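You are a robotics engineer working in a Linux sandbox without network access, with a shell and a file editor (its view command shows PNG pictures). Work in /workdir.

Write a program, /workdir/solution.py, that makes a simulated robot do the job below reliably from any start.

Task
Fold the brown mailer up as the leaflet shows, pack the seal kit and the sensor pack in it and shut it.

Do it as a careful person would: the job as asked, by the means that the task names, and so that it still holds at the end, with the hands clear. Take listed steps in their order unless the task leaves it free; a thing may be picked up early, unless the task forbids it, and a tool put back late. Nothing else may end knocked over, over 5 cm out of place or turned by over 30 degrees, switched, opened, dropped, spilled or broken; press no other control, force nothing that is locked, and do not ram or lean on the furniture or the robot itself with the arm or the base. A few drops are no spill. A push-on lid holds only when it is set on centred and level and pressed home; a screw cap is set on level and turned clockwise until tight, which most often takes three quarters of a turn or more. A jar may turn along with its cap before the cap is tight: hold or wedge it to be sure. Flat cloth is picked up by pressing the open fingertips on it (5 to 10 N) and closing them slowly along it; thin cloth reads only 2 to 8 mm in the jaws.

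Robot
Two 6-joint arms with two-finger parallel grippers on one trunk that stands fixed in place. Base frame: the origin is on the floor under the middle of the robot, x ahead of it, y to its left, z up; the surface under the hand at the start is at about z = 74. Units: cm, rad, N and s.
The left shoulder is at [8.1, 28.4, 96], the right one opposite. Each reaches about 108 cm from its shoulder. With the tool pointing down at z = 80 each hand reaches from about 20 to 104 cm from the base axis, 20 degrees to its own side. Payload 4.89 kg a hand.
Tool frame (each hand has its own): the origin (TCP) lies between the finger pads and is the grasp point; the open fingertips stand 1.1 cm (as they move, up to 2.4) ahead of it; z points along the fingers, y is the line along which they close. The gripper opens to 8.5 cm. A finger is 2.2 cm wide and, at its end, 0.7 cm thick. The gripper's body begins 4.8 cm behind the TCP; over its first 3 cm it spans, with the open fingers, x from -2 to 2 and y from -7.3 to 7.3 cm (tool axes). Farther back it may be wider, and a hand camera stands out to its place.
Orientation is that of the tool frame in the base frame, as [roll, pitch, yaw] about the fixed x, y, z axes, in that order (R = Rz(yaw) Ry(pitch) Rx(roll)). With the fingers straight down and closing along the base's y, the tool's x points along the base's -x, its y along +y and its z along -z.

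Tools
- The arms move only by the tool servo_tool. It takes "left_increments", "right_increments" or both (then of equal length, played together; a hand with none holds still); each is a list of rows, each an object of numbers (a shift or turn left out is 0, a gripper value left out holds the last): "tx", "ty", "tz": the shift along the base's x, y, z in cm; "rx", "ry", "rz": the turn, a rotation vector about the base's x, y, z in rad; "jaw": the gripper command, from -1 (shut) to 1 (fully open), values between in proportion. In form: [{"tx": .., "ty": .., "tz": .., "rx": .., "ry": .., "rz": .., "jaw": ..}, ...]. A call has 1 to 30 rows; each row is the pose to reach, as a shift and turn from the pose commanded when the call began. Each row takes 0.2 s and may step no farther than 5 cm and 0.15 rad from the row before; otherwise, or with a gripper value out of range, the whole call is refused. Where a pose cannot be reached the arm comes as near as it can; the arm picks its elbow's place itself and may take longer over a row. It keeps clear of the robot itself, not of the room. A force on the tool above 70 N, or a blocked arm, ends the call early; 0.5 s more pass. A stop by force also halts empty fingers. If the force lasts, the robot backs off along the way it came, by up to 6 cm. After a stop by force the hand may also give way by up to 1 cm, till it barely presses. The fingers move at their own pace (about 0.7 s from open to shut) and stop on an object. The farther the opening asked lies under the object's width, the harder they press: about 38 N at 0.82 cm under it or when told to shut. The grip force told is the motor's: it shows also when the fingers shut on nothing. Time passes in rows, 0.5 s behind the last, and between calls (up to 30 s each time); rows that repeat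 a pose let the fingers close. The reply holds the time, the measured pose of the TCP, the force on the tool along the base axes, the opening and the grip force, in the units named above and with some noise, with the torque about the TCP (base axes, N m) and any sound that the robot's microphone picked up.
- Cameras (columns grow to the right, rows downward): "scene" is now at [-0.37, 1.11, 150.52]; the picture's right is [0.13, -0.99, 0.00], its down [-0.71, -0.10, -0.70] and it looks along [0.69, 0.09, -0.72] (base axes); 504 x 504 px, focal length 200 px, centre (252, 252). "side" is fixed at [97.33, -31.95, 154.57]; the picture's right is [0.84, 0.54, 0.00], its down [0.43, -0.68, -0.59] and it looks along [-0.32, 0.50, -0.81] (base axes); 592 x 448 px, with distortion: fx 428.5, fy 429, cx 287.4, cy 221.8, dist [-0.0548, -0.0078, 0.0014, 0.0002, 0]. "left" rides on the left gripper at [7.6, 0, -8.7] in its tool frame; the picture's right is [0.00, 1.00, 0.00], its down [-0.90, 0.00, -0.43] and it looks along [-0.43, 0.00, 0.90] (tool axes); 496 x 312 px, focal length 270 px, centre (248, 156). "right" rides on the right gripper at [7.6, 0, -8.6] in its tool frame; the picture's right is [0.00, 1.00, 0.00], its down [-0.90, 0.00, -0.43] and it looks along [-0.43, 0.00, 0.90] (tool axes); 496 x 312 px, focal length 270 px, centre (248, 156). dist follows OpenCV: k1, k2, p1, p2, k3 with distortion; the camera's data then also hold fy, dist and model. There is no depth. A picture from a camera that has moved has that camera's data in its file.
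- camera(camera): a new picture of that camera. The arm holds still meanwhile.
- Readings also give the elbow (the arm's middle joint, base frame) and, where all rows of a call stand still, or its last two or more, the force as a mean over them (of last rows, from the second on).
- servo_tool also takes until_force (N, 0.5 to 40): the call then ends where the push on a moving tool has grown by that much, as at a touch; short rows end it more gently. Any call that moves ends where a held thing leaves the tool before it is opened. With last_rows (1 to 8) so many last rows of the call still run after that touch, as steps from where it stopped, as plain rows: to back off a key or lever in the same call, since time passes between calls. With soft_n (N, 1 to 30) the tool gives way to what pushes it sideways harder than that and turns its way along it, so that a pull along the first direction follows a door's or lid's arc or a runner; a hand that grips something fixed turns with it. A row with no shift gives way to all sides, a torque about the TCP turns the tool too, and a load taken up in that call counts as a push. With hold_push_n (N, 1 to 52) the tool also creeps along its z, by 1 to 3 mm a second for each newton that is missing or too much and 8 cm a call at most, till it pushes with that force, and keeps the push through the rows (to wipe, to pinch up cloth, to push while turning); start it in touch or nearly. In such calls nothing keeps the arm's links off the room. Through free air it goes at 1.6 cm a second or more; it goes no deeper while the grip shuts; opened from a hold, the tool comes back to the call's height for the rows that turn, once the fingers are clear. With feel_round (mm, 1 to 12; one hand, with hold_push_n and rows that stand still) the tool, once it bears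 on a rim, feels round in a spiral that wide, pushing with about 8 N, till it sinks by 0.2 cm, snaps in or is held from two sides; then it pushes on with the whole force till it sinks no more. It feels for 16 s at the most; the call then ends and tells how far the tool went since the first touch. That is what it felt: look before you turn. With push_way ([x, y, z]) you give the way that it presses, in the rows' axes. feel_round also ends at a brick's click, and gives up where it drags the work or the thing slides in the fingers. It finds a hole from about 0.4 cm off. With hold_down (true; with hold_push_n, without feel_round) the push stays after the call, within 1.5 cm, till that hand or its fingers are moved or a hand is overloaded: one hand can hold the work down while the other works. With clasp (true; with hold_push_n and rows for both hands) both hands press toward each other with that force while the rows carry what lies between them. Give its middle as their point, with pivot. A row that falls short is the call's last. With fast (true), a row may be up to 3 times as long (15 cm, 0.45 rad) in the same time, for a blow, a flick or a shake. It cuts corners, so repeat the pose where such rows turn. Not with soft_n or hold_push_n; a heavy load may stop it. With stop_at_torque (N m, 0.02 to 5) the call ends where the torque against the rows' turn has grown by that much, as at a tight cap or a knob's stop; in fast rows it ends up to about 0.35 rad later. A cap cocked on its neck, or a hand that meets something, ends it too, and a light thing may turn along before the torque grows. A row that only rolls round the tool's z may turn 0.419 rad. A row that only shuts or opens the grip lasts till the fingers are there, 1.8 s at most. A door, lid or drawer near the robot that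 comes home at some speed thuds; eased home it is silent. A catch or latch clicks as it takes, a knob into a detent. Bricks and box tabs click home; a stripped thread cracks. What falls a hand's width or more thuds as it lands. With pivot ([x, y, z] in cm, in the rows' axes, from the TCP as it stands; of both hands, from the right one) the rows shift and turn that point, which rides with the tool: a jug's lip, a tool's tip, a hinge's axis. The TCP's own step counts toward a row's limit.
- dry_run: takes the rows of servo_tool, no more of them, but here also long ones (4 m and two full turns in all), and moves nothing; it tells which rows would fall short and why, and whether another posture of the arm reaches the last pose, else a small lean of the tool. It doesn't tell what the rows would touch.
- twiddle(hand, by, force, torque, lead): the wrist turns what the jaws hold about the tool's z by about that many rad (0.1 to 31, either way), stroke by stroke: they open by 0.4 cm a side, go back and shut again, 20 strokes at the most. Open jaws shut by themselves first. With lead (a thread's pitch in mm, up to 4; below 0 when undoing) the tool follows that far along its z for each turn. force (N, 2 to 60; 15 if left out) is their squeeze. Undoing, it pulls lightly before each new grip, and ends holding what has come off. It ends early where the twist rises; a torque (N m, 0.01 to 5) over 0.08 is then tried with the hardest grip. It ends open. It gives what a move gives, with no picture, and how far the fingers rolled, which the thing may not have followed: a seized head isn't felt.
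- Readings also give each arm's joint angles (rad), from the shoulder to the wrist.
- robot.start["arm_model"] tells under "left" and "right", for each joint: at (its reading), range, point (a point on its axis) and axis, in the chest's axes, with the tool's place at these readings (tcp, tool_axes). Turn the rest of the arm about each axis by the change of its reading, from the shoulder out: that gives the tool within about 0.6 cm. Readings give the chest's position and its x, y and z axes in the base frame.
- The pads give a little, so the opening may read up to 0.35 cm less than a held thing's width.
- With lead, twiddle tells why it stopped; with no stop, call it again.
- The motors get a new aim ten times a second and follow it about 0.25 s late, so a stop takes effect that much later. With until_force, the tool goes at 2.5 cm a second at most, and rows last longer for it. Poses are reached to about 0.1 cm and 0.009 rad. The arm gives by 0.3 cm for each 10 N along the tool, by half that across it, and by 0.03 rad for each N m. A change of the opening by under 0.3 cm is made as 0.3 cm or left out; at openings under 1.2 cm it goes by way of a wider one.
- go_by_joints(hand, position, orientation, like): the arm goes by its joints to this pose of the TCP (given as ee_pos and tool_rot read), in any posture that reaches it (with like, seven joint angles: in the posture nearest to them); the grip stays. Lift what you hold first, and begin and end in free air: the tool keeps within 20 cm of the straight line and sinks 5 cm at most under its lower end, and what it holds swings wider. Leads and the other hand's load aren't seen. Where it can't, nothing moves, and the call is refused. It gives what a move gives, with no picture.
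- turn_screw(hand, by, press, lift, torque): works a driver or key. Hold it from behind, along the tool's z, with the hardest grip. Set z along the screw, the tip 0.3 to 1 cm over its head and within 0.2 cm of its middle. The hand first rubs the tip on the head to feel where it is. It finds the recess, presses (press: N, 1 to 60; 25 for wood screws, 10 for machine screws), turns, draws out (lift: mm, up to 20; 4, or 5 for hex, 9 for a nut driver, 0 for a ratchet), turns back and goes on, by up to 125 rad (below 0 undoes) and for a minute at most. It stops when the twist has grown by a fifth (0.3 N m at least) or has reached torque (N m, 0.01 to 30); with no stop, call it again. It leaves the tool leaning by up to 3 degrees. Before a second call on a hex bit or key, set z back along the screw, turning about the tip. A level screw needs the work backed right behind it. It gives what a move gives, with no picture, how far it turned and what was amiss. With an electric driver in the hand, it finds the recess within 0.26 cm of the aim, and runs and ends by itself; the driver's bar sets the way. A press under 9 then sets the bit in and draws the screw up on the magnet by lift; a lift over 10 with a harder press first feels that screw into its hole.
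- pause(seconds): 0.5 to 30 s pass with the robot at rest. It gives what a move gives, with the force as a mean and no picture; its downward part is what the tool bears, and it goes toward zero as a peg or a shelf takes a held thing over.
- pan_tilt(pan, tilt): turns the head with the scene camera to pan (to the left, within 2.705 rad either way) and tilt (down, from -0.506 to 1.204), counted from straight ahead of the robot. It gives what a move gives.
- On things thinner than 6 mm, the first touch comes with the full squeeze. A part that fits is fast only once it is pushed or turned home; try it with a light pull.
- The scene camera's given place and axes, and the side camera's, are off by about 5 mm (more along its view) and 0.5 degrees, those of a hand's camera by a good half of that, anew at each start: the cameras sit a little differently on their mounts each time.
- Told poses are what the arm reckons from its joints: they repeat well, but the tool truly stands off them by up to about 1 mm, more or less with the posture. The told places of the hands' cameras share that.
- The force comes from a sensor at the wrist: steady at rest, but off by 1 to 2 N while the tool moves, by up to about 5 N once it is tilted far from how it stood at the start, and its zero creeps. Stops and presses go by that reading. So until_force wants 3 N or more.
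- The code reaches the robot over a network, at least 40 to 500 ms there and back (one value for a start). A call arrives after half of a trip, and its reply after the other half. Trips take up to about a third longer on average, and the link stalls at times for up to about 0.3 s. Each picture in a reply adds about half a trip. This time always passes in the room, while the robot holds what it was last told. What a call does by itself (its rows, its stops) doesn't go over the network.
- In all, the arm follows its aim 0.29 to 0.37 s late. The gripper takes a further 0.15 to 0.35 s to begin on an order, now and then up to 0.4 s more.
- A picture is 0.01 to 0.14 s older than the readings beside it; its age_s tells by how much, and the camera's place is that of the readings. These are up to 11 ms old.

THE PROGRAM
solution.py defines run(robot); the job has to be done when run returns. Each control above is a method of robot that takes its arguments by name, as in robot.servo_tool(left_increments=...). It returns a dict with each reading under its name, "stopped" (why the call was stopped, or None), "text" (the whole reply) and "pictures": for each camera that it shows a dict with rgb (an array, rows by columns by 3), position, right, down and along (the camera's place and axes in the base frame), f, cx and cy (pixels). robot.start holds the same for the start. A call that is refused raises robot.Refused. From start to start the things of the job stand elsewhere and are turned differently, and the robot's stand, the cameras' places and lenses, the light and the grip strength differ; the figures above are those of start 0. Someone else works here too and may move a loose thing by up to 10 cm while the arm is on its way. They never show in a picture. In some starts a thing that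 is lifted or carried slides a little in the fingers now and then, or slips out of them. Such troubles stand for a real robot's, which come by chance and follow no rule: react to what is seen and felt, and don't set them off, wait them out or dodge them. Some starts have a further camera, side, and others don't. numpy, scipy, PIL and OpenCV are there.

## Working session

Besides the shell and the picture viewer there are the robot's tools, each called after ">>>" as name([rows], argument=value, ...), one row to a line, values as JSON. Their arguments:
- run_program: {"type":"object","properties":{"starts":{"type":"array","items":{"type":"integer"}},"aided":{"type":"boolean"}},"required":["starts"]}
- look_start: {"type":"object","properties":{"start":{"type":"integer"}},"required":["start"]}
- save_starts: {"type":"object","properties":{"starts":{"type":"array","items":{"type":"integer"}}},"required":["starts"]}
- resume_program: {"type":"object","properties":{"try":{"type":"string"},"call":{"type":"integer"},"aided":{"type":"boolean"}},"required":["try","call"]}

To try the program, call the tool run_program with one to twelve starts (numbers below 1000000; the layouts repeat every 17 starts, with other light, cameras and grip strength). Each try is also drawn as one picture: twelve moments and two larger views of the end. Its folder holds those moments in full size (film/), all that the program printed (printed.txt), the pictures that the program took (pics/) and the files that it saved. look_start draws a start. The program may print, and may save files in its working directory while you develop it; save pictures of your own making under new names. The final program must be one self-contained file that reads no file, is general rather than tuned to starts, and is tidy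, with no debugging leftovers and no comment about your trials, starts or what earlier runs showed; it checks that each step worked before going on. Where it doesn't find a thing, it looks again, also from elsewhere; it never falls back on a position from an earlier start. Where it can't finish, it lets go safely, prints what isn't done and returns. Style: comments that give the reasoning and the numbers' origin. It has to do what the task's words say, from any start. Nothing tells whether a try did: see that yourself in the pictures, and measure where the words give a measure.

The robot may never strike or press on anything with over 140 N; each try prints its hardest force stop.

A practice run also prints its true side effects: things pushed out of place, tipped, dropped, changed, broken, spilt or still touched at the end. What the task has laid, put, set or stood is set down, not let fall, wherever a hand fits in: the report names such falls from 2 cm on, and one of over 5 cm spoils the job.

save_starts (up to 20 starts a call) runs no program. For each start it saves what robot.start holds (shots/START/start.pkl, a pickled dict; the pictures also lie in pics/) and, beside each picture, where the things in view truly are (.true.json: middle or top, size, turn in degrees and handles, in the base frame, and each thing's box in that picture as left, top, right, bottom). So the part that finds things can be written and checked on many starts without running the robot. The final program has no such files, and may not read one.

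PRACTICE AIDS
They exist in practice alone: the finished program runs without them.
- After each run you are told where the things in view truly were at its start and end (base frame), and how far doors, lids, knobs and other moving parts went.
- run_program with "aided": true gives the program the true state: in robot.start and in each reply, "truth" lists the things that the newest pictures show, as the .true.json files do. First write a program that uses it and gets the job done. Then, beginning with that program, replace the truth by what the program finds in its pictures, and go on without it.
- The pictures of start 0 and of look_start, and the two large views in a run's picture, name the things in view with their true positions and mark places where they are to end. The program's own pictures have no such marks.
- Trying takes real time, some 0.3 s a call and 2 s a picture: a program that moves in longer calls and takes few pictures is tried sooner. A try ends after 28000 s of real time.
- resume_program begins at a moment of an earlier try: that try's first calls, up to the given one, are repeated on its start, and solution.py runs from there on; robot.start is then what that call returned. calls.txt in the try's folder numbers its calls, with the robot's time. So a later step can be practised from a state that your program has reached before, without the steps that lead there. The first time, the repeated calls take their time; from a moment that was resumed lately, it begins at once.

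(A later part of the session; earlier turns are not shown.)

```bash
cd /workdir && cat src/e_fold.py
```

```text
class Folder:
    def __init__(self, arms, eyes):
        self.arms, self.eyes = arms, eyes

    def slide(self, hand, box, goal, at):
        """Drags the mailer to `goal` under two fingertips that press on it about the point `at`."""
        arms = self.arms
        turn = float(np.clip(1.3 * wrap(goal.yaw - box.yaw), -170, 170))
        # Spend the wrist's range evenly on both sides of its middle.
        R = box.R.T @ tool(-heading(-turn / 2))
        arms.travel(hand, box.pose(at + 1.5 * Z, R, 8.3))
        arms.press(hand, 10, keep=False)
        p0, R0, gap = arms.aim[hand]
        shift = goal.world(at) - box.world(at)
        # Two fingertips cannot twist the card on the spot: its friction on the top acts at twice
        # their radius. While it slides, that friction hardly resists a slow turn, so it is
        # turned while it goes round small circles.
        radius, loops = 2.5, int(np.ceil(abs(turn) / 22)) if abs(turn) > 1 else 0
        path = [(p0 + shift, R0, gap)]
        for f in np.arange(1, 12 * loops + 1) / max(12 * loops, 1):
            path.append((p0 + shift + radius * (heading(360 * loops * f) - X), rot(Z, turn * f) @ R0, gap))
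        arms.move(hand, *path, step=1.5, hold_push_n=10, push_way=[0, 0, -1])
        LOG("dragged", hand, goal)
        arms.release(hand)

    def hold(self, hand, box, p, R, gap, force=40):
        """Pins the card down at p."""
        low = abs(R[2, 0]) * PAD_HALF + abs(R[2, 1]) * (gap / 2 + PAD_THICK)
        self.arms.travel(hand, box.pose(p + (low + 1.2) * Z, R, gap))
        self.arms.press(hand, force)

    def get_under(self, hand, box, edge, out, length, gap, push):
        """Gets both fingertips under the free edge of a flat panel."""
        arms = self.arms
        along = np.cross(Z, out)
        span = gap + 2 * PAD_THICK
        first, second = (-PAD_HALF, -span / 2), (-PAD_HALF, span / 2)
        lift = 1.0
        roll = np.degrees(np.arcsin((lift - 0.2) / span))
        skew = np.degrees(np.arctan(0.35 / span))

        def pose(at, ahead, z, lean, yaw, roll):
            R = rot(Z, yaw) @ rot(along, lean) @ rot(out, roll) @ tool(out)
            return box.pose(edge - at[1] * along - ahead * out + z * Z, R, gap, at)

        def ahead(at):
            return float((edge - box.local(arms.tip(hand, at))) @ out)

        inward = box.R @ -out
        arms.travel(hand, pose(first, -0.8, 0.6, 0, skew, 0))
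        arms.touch(hand, -1.2 * Z)
        z = box.local(arms.tip(hand, first))[2]
        LOG("table", hand, box, first)
        arms.move(hand, *[pose(first, -0.6, z, 0, skew, 0)] * 3)
        free, a = arms.force(hand), 0.0
        for _ in range(8):
            arms.move(hand, *[pose(first, a, z, 0, skew, 0)] * 4, step=0.15)
            missing = push - (free - arms.force(hand)) @ inward
            LOG(f"push {a:.2f} {missing:.1f}", hand, box, first)
            if missing < 1.5:
                break
            a += min(missing / 25, 0.2)
        arms.move(hand, pose(first, a + 0.1, z + lift, 0, skew, roll), step=0.12, turn=0.04)
        LOG("lift", hand, box, first)
        a += 0.1
        arms.move(hand, pose(first, a, z + lift, 0, 0, roll), pose(second, a, z + 0.1, 0, -skew, roll), turn=0.03)
        LOG("second", hand, box, second)
        low = lambda lean: z + 0.15 + 2 * PAD_HALF * np.sin(np.radians(lean))
        arms.move(hand, pose(second, a + 0.3, low(15), 15, -skew, roll / 2), pose(second, a + 0.7, low(30), 30, -skew / 2, 0),
                  pose(second, a + 1.1, low(42), 42, 0, 0), turn=0.06)
        LOG("ramp", hand, box, second)

    def raise_front(self, box):
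        arms, hand = self.arms, "right"
        self.hold("left", box, vec(0, 1.0, CARD), tool(Y, Y, 30), 6.0)
        LOG("hold", "left", box)
        self.get_under(hand, box, vec(0, -HALF_Y - WALL, 0), -Y, WALL, 4.3, 10)
        arc = lambda deg: self.on_arc(box, vec(0, -HALF_Y, CARD / 2), -Y, deg, 4.4, np.interp(deg, [50, 140], [42, 25]), 4.3)
        arms.move(hand, *[arc(d) for d in range(25, 131, 7)], step=0.6)
        LOG("130", hand, box)
        for d in (137, 143, 149):
            arms.move(hand, arc(d), step=0.2)
            LOG(d, hand, box)
        arms.wait(20)
        arms.move(hand, *[arc(d) for d in range(140, 59, -10)], step=0.8)
        LOG("back", hand, box)
        arms.release("left")

    @staticmethod
    def on_arc(box, hinge, out, deg, radius, lean, gap):
        """The fingers' leading corner on the outer face of a panel that stands at `deg`."""
        a = np.radians(deg)
        up, normal = np.cos(a) * out + np.sin(a) * Z, np.sin(a) * out - np.cos(a) * Z
        return box.pose(hinge + radius * up + CARD / 2 * normal, tool(out, out, lean), gap, (-PAD_HALF, 0))

    def raise_back(self, box):
        arms, hand = self.arms, "left"
        self.hold("right", box, vec(-14.9, -1.0, CARD), tool(-X, -X, 35), 5.0, 40)
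        LOG("hold", "right", box)
        reach = WALL + LID + FLAP
        self.get_under(hand, box, vec(0, HALF_Y + reach, 0), Y, reach, 4.3, 6)

        def arc(deg, radius):
            return self.on_arc(box, vec(0, HALF_Y, CARD / 2), Y, deg, radius, np.interp(deg, [60, 130], [47, 15]), 4.3)
        arms.move(hand, *[arc(d, reach - 1.8) for d in range(10, 126, 5)], step=1.8)
        LOG("125", hand, box)
        arms.wait(5)
        arms.move(hand, *[arc(d, reach - 1.8) for d in range(115, 39, -5)], step=2.0)
        LOG("off", hand, box)
        arms.move(hand, arc(25, 12), arc(38, 4.6), step=1.5)
        LOG("in", hand, box)
        for lo, hi in ((45, 85), (90, 130)):
            arms.move(hand, *[arc(d, 4.3) for d in np.arange(lo, hi + 1, 5)], step=1.0)
            LOG(hi, hand, box)
        for d in (137, 143, 149):
            arms.move(hand, arc(d, 4.3), step=0.2)
            LOG(d, hand, box)
        arms.wait(20)
        arms.move(hand, *[arc(d, 4.3) for d in range(140, 74, -10)], step=0.8)
        arms.move(hand, arms.shifted(hand, box.R @ (8 * Y)))
        LOG("back", hand, box)
        arms.release("right")

    @staticmethod
    def front_grip(box, hand, gap, back=0.0):
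        """The pose in which a hand holds the front wall beside its notch, leaning to its own side."""
        out = SIDES[hand] * X
        R = tool(out, out, 28)
        return box.pose(3.0 * out + vec(0, -HALF_Y, 2.9) - back * R[:, 2], R, gap)

    def take_front(self, hand, box):
        arms = self.arms
        arms.travel(hand, self.front_grip(box, hand, 3.0, 6.0), HIGH)
        arms.move(hand, self.front_grip(box, hand, 3.0), step=1.0)
        arms.move(hand, *[self.front_grip(box, hand, 0.0)] * 6)
        LOG(f"took {arms.gap(hand):.2f}", hand, box)

    def leave_front(self, hand, box):
        arms = self.arms
        arms.stay(hand, 5, gap=3.0)
        arms.move(hand, self.front_grip(box, hand, 3.0, 7.0), step=1.5)

    def hold_inside(self, hand, box):
        out = SIDES[hand] * X
        R = tool(out, out, 21)
        p, R, gap = box.pose(3.0 * out + vec(0, -1.0, 1.7), R)
        self.arms.travel(hand, (p - 7 * R[:, 2] - box.R @ (0.2 * Y), R, gap), TABLE + 12)
        self.arms.move(hand, (p, R, gap), step=1.0)
        self.arms.press(hand, 35)
        LOG("inside", hand, box)

    def leave_inside(self, hand, box):
        p, R, gap = self.arms.aim[hand]
        self.arms.move(hand, (p - 8 * R[:, 2] - box.R @ (0.3 * Y), R, gap), step=1.0)
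        self.arms.settle(hand)

    def carry(self, hand, box, goal):
        """Slides the box, held by its front wall, to `goal`."""
        turn = wrap(goal.yaw - box.yaw)
        steps = np.linspace(0, 1, int(abs(turn) // 6) + 2)
        frames = [Frame(*(box.origin + f * (goal.origin - box.origin))[:2], box.yaw + f * turn) for f in steps]
        poses = [self.front_grip(frame, hand, 0.0) for frame in frames]
        self.arms.move(hand, *[(p + 0.2 * Z, R, gap) for p, R, gap in poses], poses[-1], step=1.5)

    @staticmethod
    def ear_pose(box, s, e, deg, off=0.0):
        """The shut fingers against the outer face of an ear (side s; e = -1 front, 1 back) at `deg`."""
        a = np.radians(deg)
        along, normal = np.cos(a) * s * X - np.sin(a) * e * Y, np.sin(a) * s * X + np.cos(a) * e * Y
        lean = np.interp(deg, [60, 100, 150], [55 if e > 0 else 25, 20, 12])
        R = rot(Z, s * e * np.interp(deg, [90, 150], [0, 20])) @ tool(-Y, s * X, lean)
        if e > 0:
            R = rot(X, np.interp(deg, [30, 80, 150], [0, 14, 18])) @ R
        tip = vec(s * EAR_X, e * HALF_Y, 2.4) + 3.15 * along
        return box.pose(tip + (bulk(R, -normal, 2.7) + CARD / 2 + off) * normal, R)

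    def fold_ear(self, hand, box, e):
        arms, s = self.arms, SIDES[hand]
        p, R, gap = self.ear_pose(box, s, e, -15, 0.6)
        arms.travel(hand, (p - 6 * R[:, 2], R, gap), TABLE + 12)
        arms.move(hand, (p, R, gap), step=1.5)
        for lo, hi in ((-10, 60), (70, 130), (135, 160)):
            arms.move(hand, *[self.ear_pose(box, s, e, d) for d in np.linspace(lo, hi, 8)], step=0.8)
            LOG(f"ear {hi}", hand, box)
        arms.wait(15)
        arms.move(hand, *[self.ear_pose(box, s, e, d, 0.3) for d in range(145, 64, -10)], step=0.8)
        p, R, gap = arms.aim[hand]
        arms.move(hand, (p + box.R @ vec(s * 4, -e * 0.5, 5), R, gap), step=1.5)
        LOG("ear off", hand, box)

    def square_up(self, hand, box):
        """Bending the ears has opened the front and back walls a little: sets them upright again."""
        arms, out = self.arms, SIDES[hand] * X
        R = tool(-Y, out, 25)
        arms.travel(hand, box.pose(6 * out + vec(0, -HALF_Y - 3.0, 4.4), R), TABLE + 12)
        arms.move(hand, box.pose(6 * out + vec(0, -HALF_Y - 1.3 + 0.15, 4.4), R), step=0.4)
        arms.wait(3)
        LOG("front in", hand, box)
        arms.move(hand, box.pose(6 * out + vec(0, -HALF_Y - 3.0, 4.4), R), step=0.6)
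        R = tool(-Y, out, 60)
        arms.travel(hand, box.pose(16 * out + vec(0, HALF_Y + 5.0, 11.5), R), TABLE + 13)
        arms.move(hand, box.pose(9.5 * out + vec(0, HALF_Y + 5.0, 11.5), R), step=1.5)
        arms.move(hand, box.pose(9.5 * out + vec(0, HALF_Y + 1.3 - 1.0, 11.5), R), step=0.6)
        arms.wait(3)
        LOG("back in", hand, box)
        arms.move(hand, box.pose(9.5 * out + vec(0, HALF_Y + 3.5, 11.5), R), step=0.6)
        arms.move(hand, box.pose(17 * out + vec(0, HALF_Y + 3.5, 11.5), R), step=1.5)
        LOG("square", hand, box)

    def raise_side(self, hand, box):
        arms, out = self.arms, SIDES[hand] * X
        reach = OUTER + RIM + INNER
        self.get_under(hand, box, (HALF_X + reach + 0.3) * out, out, reach, 4.3, 5)
        arc = lambda deg: self.on_arc(box, HALF_X * out + CARD / 2 * Z, out, deg, reach - 1.8, 42, 4.3)
        for lo, hi in ((14, 50), (55, 80), (85, 100)):
            arms.move(hand, *[arc(d) for d in np.arange(lo, hi + 1, 5)], step=0.8)
            LOG(f"side {hi}", hand, box)
        arms.wait(5)
        arms.move(hand, *[arc(d) for d in range(90, 34, -8)], step=1.2)
        arms.move(hand, arms.shifted(hand, box.R @ (4 * out)))
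        LOG("side off", hand, box)

    def roll_side(self, hand, box):
        arms, s = self.arms, SIDES[hand]

        def pose(x, z, gap, lean):
            """The inner finger's inner face at x, its tip at height z."""
            R = tool(-Y, s * X, lean)
            return box.pose(vec(s * x, -0.5, z), R, gap, (0, -np.sign(R[0, 1]) * s * gap / 2))
        arms.move(hand, pose(20, 6.5, 5.5, 20))
        arms.move(hand, pose(16, 7.0, 5.5, 20), pose(10.5, 8.2, 5.5, 15), step=0.8)
        LOG("upright", hand, box)
        arms.move(hand, *[pose(8.9 + 3.2 * np.cos(a), 5.7 + 3.0 * np.sin(a), 5.5, 10) for a in np.radians(range(90, 181, 15))], step=0.6)
        LOG("level", hand, box)
        arms.move(hand, pose(5.6, 4.9, 5.0, 8), step=0.3)
        arms.wait(8)
        LOG("creased", hand, box)
        arms.move(hand, pose(5.2, 3.2, 4.0, 0), step=0.3)
        LOG("down", hand, box)
        for g, z in ((3.3, 2.5), (2.7, 2.2), (2.1, 2.2), (1.7, 2.3), (1.3, 2.3)):
            arms.move(hand, *[pose(9.1 - g, z, g, 0)] * 2, step=0.2)
            LOG(f"close {arms.gap(hand):.2f} {arms.reply[hand + '_gripper_force']}", hand, box)
        arms.move(hand, *[box.pose(vec(s * 8.44, -0.5, 2.2), tool(-Y), 0.0)] * 6)
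        LOG(f"shut {arms.gap(hand):.2f} {arms.reply[hand + '_gripper_force']}", hand, box)
        arms.stay(hand, 5, gap=3.0)
        LOG("open", hand, box)
        arms.move(hand, arms.shifted(hand, 6 * Z), step=1.0)
        LOG("up", hand, box)
        arms.move(hand, *[box.pose(vec(s * 8.44, -0.5, 7.0), tool(-Y))] * 4)
        arms.press(hand, 15, keep=False)
        LOG("rim", hand, box)
        arms.move(hand, arms.shifted(hand, 3 * Z), step=1.0)
        LOG("up", hand, box)

    @staticmethod
    def rim_pose(box, hand, up=0.0):
        out = SIDES[hand] * X
        return box.pose((HALF_X + CARD / 2) * out + vec(0, -0.8, TOP + up), tool(out, out, 27), 4.0, (-0.45, 0))

    def hold_rim(self, hand, box):
        self.arms.travel(hand, self.rim_pose(box, hand, 1.0), TABLE + 14)
        self.arms.press(hand, 30)
        LOG("rim", hand, box, (-0.45, 0))

    @staticmethod
    def wing_pose(box, s, deg, off=0.0):
        a = np.radians(deg)
        along, normal = np.cos(a) * s * X - np.sin(a) * Y, np.sin(a) * s * X + np.cos(a) * Y
        R = tool(-Y, s * X, np.interp(deg, [45, 90, 155], [55, 42, 18]))
        R = rot(X, np.interp(deg, [60, 155], [0, 26])) @ rot(Z, s * np.interp(deg, [90, 155], [0, 10])) @ R
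        tip = vec(s * WING_X, HALF_Y, 9.2) + 3.2 * along
        return box.pose(tip + (bulk(R, -normal, 2.7) + CARD / 2 + off) * normal, R)

    def fold_wing(self, hand, box):
        arms, s = self.arms, SIDES[hand]
        p, R, gap = self.wing_pose(box, s, -10, 0.6)
        arms.travel(hand, (p - 6 * R[:, 2], R, gap), TABLE + 16)
        arms.move(hand, (p, R, gap), step=1.5)
        for lo, hi in ((-5, 60), (70, 130), (135, 165)):
            arms.move(hand, *[self.wing_pose(box, s, d) for d in np.linspace(lo, hi, 8)], step=0.8)
            LOG(f"wing {hi}", hand, box)
        arms.wait(15)
        arms.move(hand, *[self.wing_pose(box, s, d, 0.3) for d in range(150, 69, -10)], step=0.8)
        arms.move(hand, arms.shifted(hand, box.R @ vec(s * 4, 0, 2)), step=1.5)
        LOG("wing off", hand, box)

    @staticmethod
    def lid_line(lid, flap):
        """The flap's crease, and the ways along the lid and along the flap, at these angles."""
        up, on = rot(X, lid) @ Z, rot(X, lid + flap) @ Z
        return vec(0, HALF_Y, WALL + CARD / 2) + LID * up, up, on

    def flap_grip(self, box, hand, lid, flap, gap, back=0.0):
        crease, _, on = self.lid_line(lid, flap)
        out = SIDES[hand] * X
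        return box.pose(crease + 1.0 * out + (1.6 + back) * on, rot(X, lid + flap) @ tool(out), gap)

    def crease_flap(self, hand, box):
        arms = self.arms
        arms.travel(hand, self.flap_grip(box, hand, 0, 0, 7.0, 5.0), HIGH)
        arms.move(hand, self.flap_grip(box, hand, 0, 0, 7.0), step=1.0)
        arms.stay(hand, 6, gap=0.0)
        LOG(f"flap held {arms.gap(hand):.2f}", hand, box)
        for lo, hi in ((0, 50), (55, 100)):
            arms.move(hand, *[self.flap_grip(box, hand, -0.18 * d, d, 0.0) for d in range(lo, hi + 1, 5)])
            LOG(f"flap {hi}", hand, box)
        arms.wait(2)
        arms.move(hand, *[self.flap_grip(box, hand, -0.18 * d, d, 0.0) for d in range(95, 49, -5)])
        arms.stay(hand, 5, gap=4.0)
        arms.move(hand, self.flap_grip(box, hand, -9, 50, 4.0, 6.0), step=1.5)
        LOG("flap off", hand, box)

    def tuck_pose(self, box, hand, lid, flap, off=0.0):
        """One fingertip on the flap's outer face and, once it is bent enough, the other on the lid."""
        crease, up, on = self.lid_line(lid, flap)
        gap, out = 4.0, SIDES[hand] * X
        tip = crease + 3.2 * on + (CARD / 2 + off) * np.cross(on, X)
        depth = CARD / 2 - (tip - crease) @ np.cross(up, X)
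        lean = max(lid - np.degrees(np.arccos(min(depth / gap, 1.0))), -5.0)
        R = rot(X, lean) @ tool(out)
        return box.pose(tip, R, gap, (0, -np.sign(R[1, 1]) * gap / 2))

    def shut_lid(self, hand, box):
        arms = self.arms
        arms.travel(hand, self.tuck_pose(box, hand, -8, 42, 1.5), HIGH)
        path = [(-8, 45), (8, 70), (22, 95), (34, 111), (50, 113), (60, 113), (67, 111)]
        for (l0, f0), (l1, f1) in zip(path, path[1:]):
            arms.move(hand, *[self.tuck_pose(box, hand, l0 + k * (l1 - l0), f0 + k * (f1 - f0)) for k in np.linspace(0, 1, 6)], step=0.6)
            LOG(f"tuck {l1} {f1}", hand, box)
        # The flap's end is now behind the front wall. The wrist straightens, which lifts the finger
        # off the flap, while the other finger goes on closing the lid.
        p, R, gap = arms.aim[hand]
        upright = tool(SIDES[hand] * X)
        at = 0, np.sign(upright[1, 1]) * gap / 2
        behind = np.linalg.norm(box.local(p + R @ vec(*at, tip_ahead(gap))) - self.lid_line(67, 0)[0])
        lean = np.degrees(np.arccos(-R[2, 2]))
        for lid, share in ((69, 0.9), (72, 0.7), (75, 0.45), (79, 0.2), (83, 0.0), (86, 0.0)):
            crease, up, _ = self.lid_line(lid, 0)
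            arms.move(hand, box.pose(crease - behind * up + CARD / 2 * np.cross(up, X), rot(X, share * lean) @ upright, gap, at), step=0.3)
            LOG(f"lid {lid} {behind:.1f} {lean:.0f}", hand, box)
        arms.touch(hand, -1.3 * Z, 12)
        LOG("home", hand, box)
        arms.wait(20)
        LOG("held", hand, box)
        arms.move(hand, arms.shifted(hand, 5 * Z), step=0.5)
        LOG("lid off", hand, box)
```

```bash
cd /workdir && cat src/f_pack.py src/g_job.py src/dev.py build.py kv.py state.py; cat t.py
```

```text
class Packer:
    """Moves the two items: first out of the folding's way, later into the tray."""

    TIP_LIFT = 0.35     # the fingertips stay this far over an item's underside, clear of flat card
    SQUEEZE = 0.5       # cm under an item's width: a firm grip, well short of the hardest

    def __init__(self, arms, eyes):
        self.arms, self.eyes = arms, eyes

    def grip(self, name, middle, yaw, floor, slack=-SQUEEZE):
        """The pose with the fingers across an item that lies at height `floor`, camera toward the robot."""
        width, way = ITEMS[name]["size"][1], heading(yaw)
        way *= -1 if way[0] > 0 else 1
        R = tool(way, way, 8)       # the lean keeps the gripper's body off the upright lid
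        place = vec(*middle[:2], TABLE + floor + self.TIP_LIFT + 0.1) - tip_ahead(width) * R[:, 2]
        return place, R, min(width + slack, 8.5)

    def holds(self, hand, name):
        width = ITEMS[name]["size"][1]
        return abs(self.arms.gap(hand) - width) < 0.45 and self.arms.reply[hand + "_gripper_force"] > 4

    def pick(self, hand, name, middle, yaw):
        """Grips an item on the top. It is looked at last from right above, for it may have been moved."""
        arms, eyes = self.arms, self.eyes
        for _ in range(7):
            arms.travel(hand, self.grip(name, middle, yaw, 9.0, 9.0))
            sight = find_item(eyes.picture(hand), name, TABLE + ITEM_HEIGHT)
            ITEM(name, sight)
            if not sight:
                middle, yaw = eyes.survey([name])[name]
                continue
            below = sight[2] and np.linalg.norm((sight[0] - middle)[:2]) < 4.0
            middle, yaw = sight[:2]
            if not below:
                continue
            arms.move(hand, *arms.route(hand, self.grip(name, middle, yaw, 2.0, 2.6), TABLE + 7), step=2.5)
            if not arms.move(hand, self.grip(name, middle, yaw, 0.0, 2.6), step=0.5, until_force=8):
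                arms.move(hand, *[self.grip(name, middle, yaw, 0.0)] * 5)
                LOG(f"gripped {arms.gap(hand):.2f} {arms.reply[hand + '_gripper_force']}")
                if self.holds(hand, name):
                    return middle, yaw
            self.let_go(hand, name, 2.6, 9.0)
        raise Trouble(f"the {name} could not be gripped")

    def let_go(self, hand, name, slack, rise):
        self.arms.stay(hand, 5, gap=ITEMS[name]["size"][1] + slack)
        self.arms.move(hand, self.arms.shifted(hand, rise * Z), step=1.5)

    def set_down(self, hand, name, middle, yaw, floor):
        """Lowers the held item till it bears; tells whether that was on `floor`."""
        goal = self.grip(name, middle, yaw, floor - 0.2)
        self.arms.move(hand, goal, step=0.4, until_force=5)
        LOG(f"set down {self.arms.measured(hand)[0][2] - goal[0][2] - 0.2:.2f}")
        return self.arms.measured(hand)[0][2] - goal[0][2] < 1.6

    def clear_top(self):
        """Moves any item that lies where the blank or the hands will pass to a far corner."""
        eyes = self.eyes
        for _ in range(6):
            places = eyes.survey(ITEMS)
            amiss = [name for name, (middle, _) in places.items() if middle[0] < eyes.edge + 25 or abs(middle[1]) < 30]
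            if not amiss:
                return
            for name in amiss:
                middle, yaw = places[name]
                hand = "left" if middle[1] > 0 else "right"
                # The leaning hands pass within 22 cm of the edge, and the blank within 26 cm of y = 0.
                spots = [vec(min(eyes.edge + 28, 92), np.sign(middle[1]) * y, 0) for y in (41, 32.5, 49)]
                spot = next(s for s in spots if all(np.linalg.norm((s - p)[:2]) > 7.5 for n, (p, _) in places.items() if n != name))
                middle, yaw = self.pick(hand, name, middle, yaw)
                # Carried just over the top, it comes to no harm if it slips.
                self.arms.move(hand, self.grip(name, middle, yaw, 1.0), self.grip(name, spot, 0, 1.0), step=2.5)
                LOG(f"carried {self.holds(hand, name)}")
                if self.holds(hand, name):
                    self.set_down(hand, name, spot, 0, 0.0)
                self.let_go(hand, name, 2.6, 6.0)
                places[name] = spot, 0
                eyes.withdraw(hand)
        raise Trouble("the items do not stay out of the way")

    def offset(self, hand, name):
        """How far the held item's middle lies from the fingers along its length, or None if it is lost."""
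        tip, way = self.arms.tip(hand), np.cross(self.arms.measured(hand)[1][:, 1], Z)
        sight = find_item(self.eyes.picture(hand), name, tip[2] + ITEM_HEIGHT - self.TIP_LIFT - 0.1)
        LOG(f"in hand {sight and (sight[0] - tip).round(2)} {sight and sight[2]} {self.holds(hand, name)}")
        ITEM(name, sight)
        return (sight[0] - tip) @ way * way if sight and sight[2] and self.holds(hand, name) else None

    def put_in(self, hand, name, place, x):
        """Lays an item across the tray at its x; tells whether it got there."""
        arms, box = self.arms, self.eyes.box
        middle, yaw = self.pick(hand, name, *place)
        beside, inside, along = box.world(vec(SIDES[hand] * 20, 0.4, 0)), box.world(vec(x, 0.4, 0)), box.yaw + 90
        arms.move(hand, self.grip(name, middle, yaw, 1.0), self.grip(name, beside, along, 1.0), step=2.5)
        if self.holds(hand, name):
            arms.move(hand, self.grip(name, beside, along, TOP + 1.5), self.grip(name, inside, along, TOP + 1.5), step=2.5)
            offset = self.offset(hand, name)
            if offset is not None:
                arms.move(hand, self.grip(name, inside - offset, along, TOP + 1.5))
                self.set_down(hand, name, inside - offset, along, CARD)
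                self.let_go(hand, name, 0.5, 2.2)
                return True
        return False

    def push_aside(self, hand, name, x0, x1):
        """The knuckles keep an item from being laid near a wall, so it is pushed there afterwards."""
        arms, box, s = self.arms, self.eyes.box, np.sign(x1)
        half = ITEMS[name]["size"][1] / 2

        def pose(x, z):
            return box.pose(vec(x - s * (half + 1.25), 0.4, z), tool(-Y, -Y, 8))
        arms.move(hand, arms.shifted(hand, Z))
        arms.stay(hand, 5, gap=0.0)
        arms.move(hand, pose(x0 - 0.8 * s, 3.0), pose(x0 - 0.8 * s, 0.7), pose(x1, 0.7), pose(x1 - s, 0.8), step=0.5)

    def pack(self):
        eyes = self.eyes
        side = None
        for name in ITEMS:
            place = eyes.survey([name])[name]
            hand = "left" if place[0][1] > 0 else "right"
            x = 1.8 * SIDES[hand] if side is None else -2.35 * side
            if not self.put_in(hand, name, place, x):
                raise Trouble("slip")
            if side is None:
                side = SIDES[hand]
                self.push_aside(hand, name, x, 4.1 * side)
            self.arms.move(hand, self.arms.shifted(hand, 9 * Z), step=2.0)
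            self.arms.travel_both({hand: eyes.outlook(hand, 150, 0, 33)}, HIGH)
            view = eyes.picture(hand)
            for n in ITEMS:
                ITEM(n, find_item(view, n, TABLE + CARD + ITEM_HEIGHT), eyes.box)


class Job:
    def __init__(self, robot):
        self.arms = Arms(robot)
        self.eyes = Eyes(self.arms)
        self.folder = Folder(self.arms, self.eyes)
        self.packer = Packer(self.arms, self.eyes)

    def get_ready(self):
        eyes = self.eyes
        eyes.find_mailer()
        self.packer.clear_top()
        rough = eyes.box.origin[0]
        eyes.look()
        eyes.edge += float(np.clip(eyes.box.origin[0] - rough, -2.5, 2.5))
        goal = Frame(eyes.edge + 17.5, -4, 0)
        for _ in range(8):
            box = eyes.box
            if abs(wrap(box.yaw)) < 5 and np.linalg.norm(box.origin - goal.origin) < 1.0:
                return eyes.calibrate()
            at = vec(0, 3.5, CARD)
            hand = "left" if box.world(at)[1] > 0 else "right"
            self.folder.slide(hand, box, goal, at)
            eyes.find_mailer()
            eyes.look()
        raise Trouble("the blank could not be brought to its working place")

    def raise_walls(self):
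        eyes, folder = self.eyes, self.folder
        folder.raise_front(eyes.box)
        eyes.folds["front"] = 89
        eyes.look()
        NEED(F=75)
        folder.raise_back(eyes.box)
        eyes.folds["back"] = 89
        eyes.look()
        NEED(B=75)

    def turn_box(self):
        eyes, folder = self.eyes, self.folder
        goal = Frame(np.clip(68, eyes.edge + 8.5, eyes.edge + 11), -3, -90)
        eyes.withdraw("right")
        folder.take_front("left", eyes.box)
        folder.carry("left", eyes.box, goal)
        folder.leave_front("left", goal)
        eyes.box = goal
        eyes.look()

    def fold_ears(self, hand):
        eyes, folder = self.eyes, self.folder
        for e, name in ((-1, "front"), (1, "back")):
            folder.fold_ear(hand, eyes.box, e)
            eyes.folds[f"{hand} {name} ear"] = 90

    def fold_side(self, hand):
        eyes, folder = self.eyes, self.folder
        folder.raise_side(hand, eyes.box)
        NEED(**{hand[0] + "O": 30})
        folder.roll_side(hand, eyes.box)
        eyes.folds.update({f"{hand} {name}": 90 for name in ("outer", "rim", "inner")})

    def fold_tray(self):
        eyes, folder = self.eyes, self.folder
        folder.hold_inside("left", eyes.box)
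        self.fold_ears("right")
        eyes.look("right")
        folder.leave_inside("left", eyes.box)
        eyes.look()
        folder.hold_inside("right", eyes.box)
        self.fold_ears("left")
        folder.square_up("left", eyes.box)
        eyes.look("left")
        self.fold_side("left")
        eyes.look("left")
        folder.leave_inside("right", eyes.box)
        eyes.look()
        NEED(lO=80, lI=80)
        folder.hold_inside("left", eyes.box)
        self.fold_side("right")
        eyes.look("right")
        folder.leave_inside("left", eyes.box)
        eyes.look()
        NEED(rO=80, rI=80)

    def shut(self):
        arms, eyes, folder = self.arms, self.eyes, self.folder
        eyes.look()
        folder.hold_rim("right", eyes.box)
        folder.fold_wing("left", eyes.box)
        eyes.folds["left wing"] = 94
        arms.release("right")
        eyes.look()
        folder.hold_rim("left", eyes.box)
        folder.fold_wing("right", eyes.box)
        eyes.folds["right wing"] = 94
        eyes.look("right")
        folder.crease_flap("right", eyes.box)
        eyes.folds["flap"] = 44
        eyes.look("right")
        folder.shut_lid("right", eyes.box)
        eyes.folds.update(lid=89, flap=90)
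        arms.release("left")
        eyes.look()
        eyes.withdraw(*HANDS)

    def steps(self):
        return self.get_ready, self.raise_walls, self.turn_box, self.fold_tray, self.packer.pack, self.shut

import pickle
np.set_printoptions(suppress=True,linewidth=200)
SHORT={'front wall':'F','back wall':'B','lid':'Lid','tuck flap':'T'}
for a_,b_ in (('left','l'),('right','r')):
    SHORT.update({a_+' front ear':b_+'fe',a_+' back ear':b_+'be',a_+' outer wall':b_+'O',a_+' wall top':b_+'W',a_+' inner wall':b_+'I',a_+' lid wing':b_+'G'})
ORDER=['F','B','Lid','T','lG','rG','lfe','lbe','lO','lW','lI','rfe','rbe','rO','rW','rI']
class Spy:
    def __init__(s,robot): s.r=robot; s.start=robot.start; s.Refused=robot.Refused; s.n=0; s.last=robot.start; s.truth={}; s.fresh=set(); s.note(robot.start); s.joints=[]
    def note(s,r):
        if 'truth' in r:
            s.fresh=set()
            for t in r['truth']:
                k=SHORT.get(t['name'][13:],t['name']); s.truth[k]=t; s.fresh.add(k)
    def __getattr__(s,name):
        def f(**kw):
            r=getattr(s.r,name)(**kw)
            if name=='dry_run': return r
            s.n+=1; s.note(r)
            if 'left_ee_pos' in r:
                s.last=r; s.joints.append((s.n,r['left_joint angles'],r['right_joint angles'],r['left_finger_gap'],r['right_finger_gap']))
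            if r.get('stopped') and 'as much as' not in r['stopped'] and 'held thing' not in r['stopped']: print(s.n,'STOP',r['stopped'][:130])
            if r.get('stopped') and 'held thing' in r['stopped']: print(s.n,'ht',end='; ')
            for k,v in r.items():
                if 'out of reach' in k: print(s.n,'SHORT',k[:5],v[:110])
                if 'sound' in k or 'heard' in k or 'micro' in k: print(s.n,k,v)
            return r
        return f
SPY=None; JOB=None
def true_box():
    t=SPY.truth['brown mailer']; m=Frame(t['centre'][0],t['centre'][1],t['yaw'])
    # the told yaw is whole degrees: refine it from the hinges' places
    loc={'lO':(-8.8,0),'rO':(8.8,0),'F':(0,-5.25),'B':(0,5.25)}
    num=den=0
    for k,p in loc.items():
        if k in SPY.fresh:
            q=m.local(SPY.truth[k]['pivot'])[:2]; num+=p[0]*q[1]-p[1]*q[0]; den+=p[0]**2+p[1]**2
    if den: m=Frame(*m.origin[:2],m.yaw+np.clip(np.degrees(num/den),-.5,.5))
    return m
def LOG(tag,hand=None,box=None,at=(0,0)):
    s=f'{SPY.n} {tag}'
    if hand:
        a=JOB.arms; s+=f" {hand[0]}{box.local(a.tip(hand,at)).round(2)} F{(np.array(a.reply[hand+'_contact_force'])@box.R).round(1)}"
    T=SPY.truth
    if 'brown mailer' in T:
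        t=T['brown mailer']
        s+=f" M{box.local(t['centre'])[:2].round(1)} {wrap(t['yaw']-box.yaw):.0f}" if box else f" M{t['centre']} {t['yaw']}"
        if t['tilt']: s+=f" tilt{t['tilt']}"
        s+=' '+' '.join(f"{k}{T[k]['now']:.0f}"+('' if k in SPY.fresh else '?') for k in ORDER if k in T and abs(T[k]['now'])>=1.5)
    print(s)
def run(robot):
    global SPY,JOB
    SPY=Spy(robot); JOB=Job(SPY)
    try: trial(JOB)
    except Trouble as e: print('TROUBLE',e)
    finally: pickle.dump(SPY.joints,open('joints.pkl','wb')); pickle.dump(KEPT,open('kept.pkl','wb'))
def ANG(k): return SPY.truth[k]['now']
LONG={v:k.replace(' wall top',' rim').replace(' wall','').replace('lid wing','wing').replace('tuck ','') for k,v in SHORT.items()}
BRIEF={v:k for k,v in LONG.items()}
KEPT=[]
def KEEP(camera,picture,view):
    a=JOB.arms; e=JOB.eyes
    KEPT.append(dict(n=SPY.n,camera=camera,picture=picture,hands={h:(*a.measured(h),a.gap(h)) for h in HANDS},cast=view.cast,mount=view.mount.copy(),folds=dict(e.folds),
        box=e.box and (*e.box.origin[:2],e.box.yaw),truth={k:{f:t.get(f) for f in ('centre','yaw','now','pivot','tilt')} for k,t in SPY.truth.items()},fresh=set(SPY.fresh)))
def SEEN(box,angles,share,eyes):
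    if 'brown mailer' not in SPY.truth: return print(SPY.n,'SEEN',box.origin[:2].round(1),round(box.yaw,1),f'q{share:.2f}',' '.join(f"{BRIEF[k]}{v:.0f}" for k,v in angles.items()))
    t=true_box()
    print(SPY.n,f"SEEN t{SPY.last['clock']:.0f}",box.origin[:2].round(1),round(box.yaw,1),'err',t.local(box.origin)[:2].round(2),round(wrap(box.yaw-t.yaw),1),f'q{share:.2f}',' '.join(f"{BRIEF[k]}{v:.0f}/{SPY.truth[BRIEF[k]]['now']:.0f}" for k,v in angles.items() if BRIEF[k] in SPY.truth and abs(v-SPY.truth[BRIEF[k]]['now'])>3))
def ITEM(name,sight,box=None):
    t=SPY.truth.get(name)
    if not sight: return print(SPY.n,name,'not seen')
    print(SPY.n,name,(box.local(sight[0]) if box else sight[0])[:2].round(1),round(sight[1]),sight[2],t and f"err {(sight[0][:2]-t['centre'][:2]).round(2)} {wrap(2*(sight[1]-t['yaw']))/2:.0f} z{t['centre'][2]}")
def NEED(**k):
    for n,v in k.items():
        if n in SPY.truth and ANG(n)<v: raise Trouble(f'dev: {n} is {ANG(n)}')
def DIMS(*a): pass
def RESTORE(job,run,call,edge):
    """state of the eyes as it was at the last picture up to that call"""
    K=[k for k in pickle.load(open(f'/workdir/runs/{run}/kept.pkl','rb')) if k['n']<=call]; e=job.eyes
    for k in K: e.casts[k['camera']]=k['cast']; e.mounts[k['camera']][:]=k['mount']
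    return e.casts,{c:m.round(3).tolist() for c,m in e.mounts.items()},K[-1]['folds'],K[-1]['box'],edge
def SET(job,casts,mounts,folds,box,edge):
    e=job.eyes; e.casts=casts; e.folds=folds; e.box=Frame(*box); e.edge=edge
    for c,m in mounts.items(): e.mounts[c][:]=m
    for h in HANDS: job.arms.aim[h]=(*job.arms.measured(h),8.5 if job.arms.gap(h)>8.3 else job.arms.gap(h))
import sys,glob
parts=sorted(glob.glob('/workdir/src/[a-z]_*.py'))
s=''.join(open(p).read() for p in parts)
if len(sys.argv)>1: s+=open('/workdir/src/dev.py').read()+open(sys.argv[1]).read()
open('/workdir/solution.py','w').write(s)
compile(s,'solution.py','exec')
from sim import *
import sim,pickle
SHORT={'front':'F','back':'B','lid':'Lid','flap':'T'}
for a_,b_ in (('left','l'),('right','r')):
    SHORT.update({a_+' front ear':b_+'fe',a_+' back ear':b_+'be',a_+' outer':b_+'O',a_+' rim':b_+'W',a_+' inner':b_+'I',a_+' wing':b_+'G'})
def kept(r): return pickle.load(open(glob.glob(f'/workdir/runs/{r}/kept.pkl')[0],'rb'))
def mkview(k,mount=None):
    v=View(k['picture'],k['mount'].copy() if mount is None else mount,k['cast'])
    for h in HANDS: v.hide_gripper(*k['hands'][h],h==k['camera'])
    v.rgb=k['picture']['rgb']; return v
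def tangles(k): return {n:k['truth'][s]['now'] for n,s in SHORT.items() if s in k['truth']}
def tbox(k): t=k['truth']['brown mailer']; return Frame(*t['centre'][:2],t['yaw'])
def overlay(v,box,ang,s=1.0,crop=None):
    im=cv2.resize(np.ascontiguousarray(v.rgb[...,::-1]),None,fx=s,fy=s,interpolation=cv2.INTER_CUBIC)
    if box is not None:
        c,_=cv2.findContours(silhouette(v,box,ang,4),cv2.RETR_LIST,cv2.CHAIN_APPROX_NONE)
        for q in c:
            q=((q[::12,0]+.5)/4*s).astype(int); im[q[:,1].clip(0,im.shape[0]-1),q[:,0].clip(0,im.shape[1]-1)]=(0,0,255)
    h=cv2.resize(v.seen,im.shape[1::-1])==0; im[h]=im[h]*.7+np.array([40,20,0])
    return im
def sheet(ims,n,fn):
    ims=list(ims)+[ims[0]*0]*(-len(ims)%n); cv2.imwrite(fn,np.vstack([np.hstack(ims[k:k+n]) for k in range(0,len(ims),n)]))
import sys,pickle,re
run,call=sys.argv[1],int(sys.argv[2])
K=[k for k in pickle.load(open(f'/workdir/runs/{run}/kept.pkl','rb')) if k['n']<=call]
edge=float(re.findall(r'edge ([\d.]+)',open(f'/workdir/runs/{run}/printed.txt').read())[-1]) if len(sys.argv)<4 else float(sys.argv[3])
print(f"SET(job,{ {k['camera']:round(float(k['cast']),3) for k in K} },{ {k['camera']:k['mount'].round(3).tolist() for k in K} },{ {a:round(float(b),1) for a,b in K[-1]['folds'].items()} },{tuple(round(float(v),2) for v in K[-1]['box'])},{edge})")
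def trial(job):
    SET(job,{'left': -0.111, 'right': -0.035},{'left': [-0.068, 0.083, 0.399, 0.18, -0.041, -0.121, 0.958], 'right': [0.074, 0.181, -0.114, 0.321, 0.585, -0.125, 1.025]},{'front': 89.0, 'back': 89.0, 'right front ear': 90.0, 'right back ear': 90.0, 'left front ear': 90.0, 'left back ear': 90.0, 'left outer': 90.0, 'left rim': 90.0, 'left inner': 90.0, 'right outer': 90.0, 'right rim': 90.0, 'right inner': 90.0, 'left wing': 94.0, 'right wing': 94.0, 'flap': 44.0},(74.7, -2.62, -90.49),65.9)
    arms,eyes=job.arms,job.eyes
    arms.aim['left']=(*arms.measured('left'),4.0)
    eyes.box=Frame(74.9,-2.8,-90.7)
    job.folder.shut_lid("right", eyes.box)
    eyes.folds.update(lid=89, flap=90)
    arms.release("left")
    eyes.look()
    eyes.withdraw(*HANDS); LOG('end')
```

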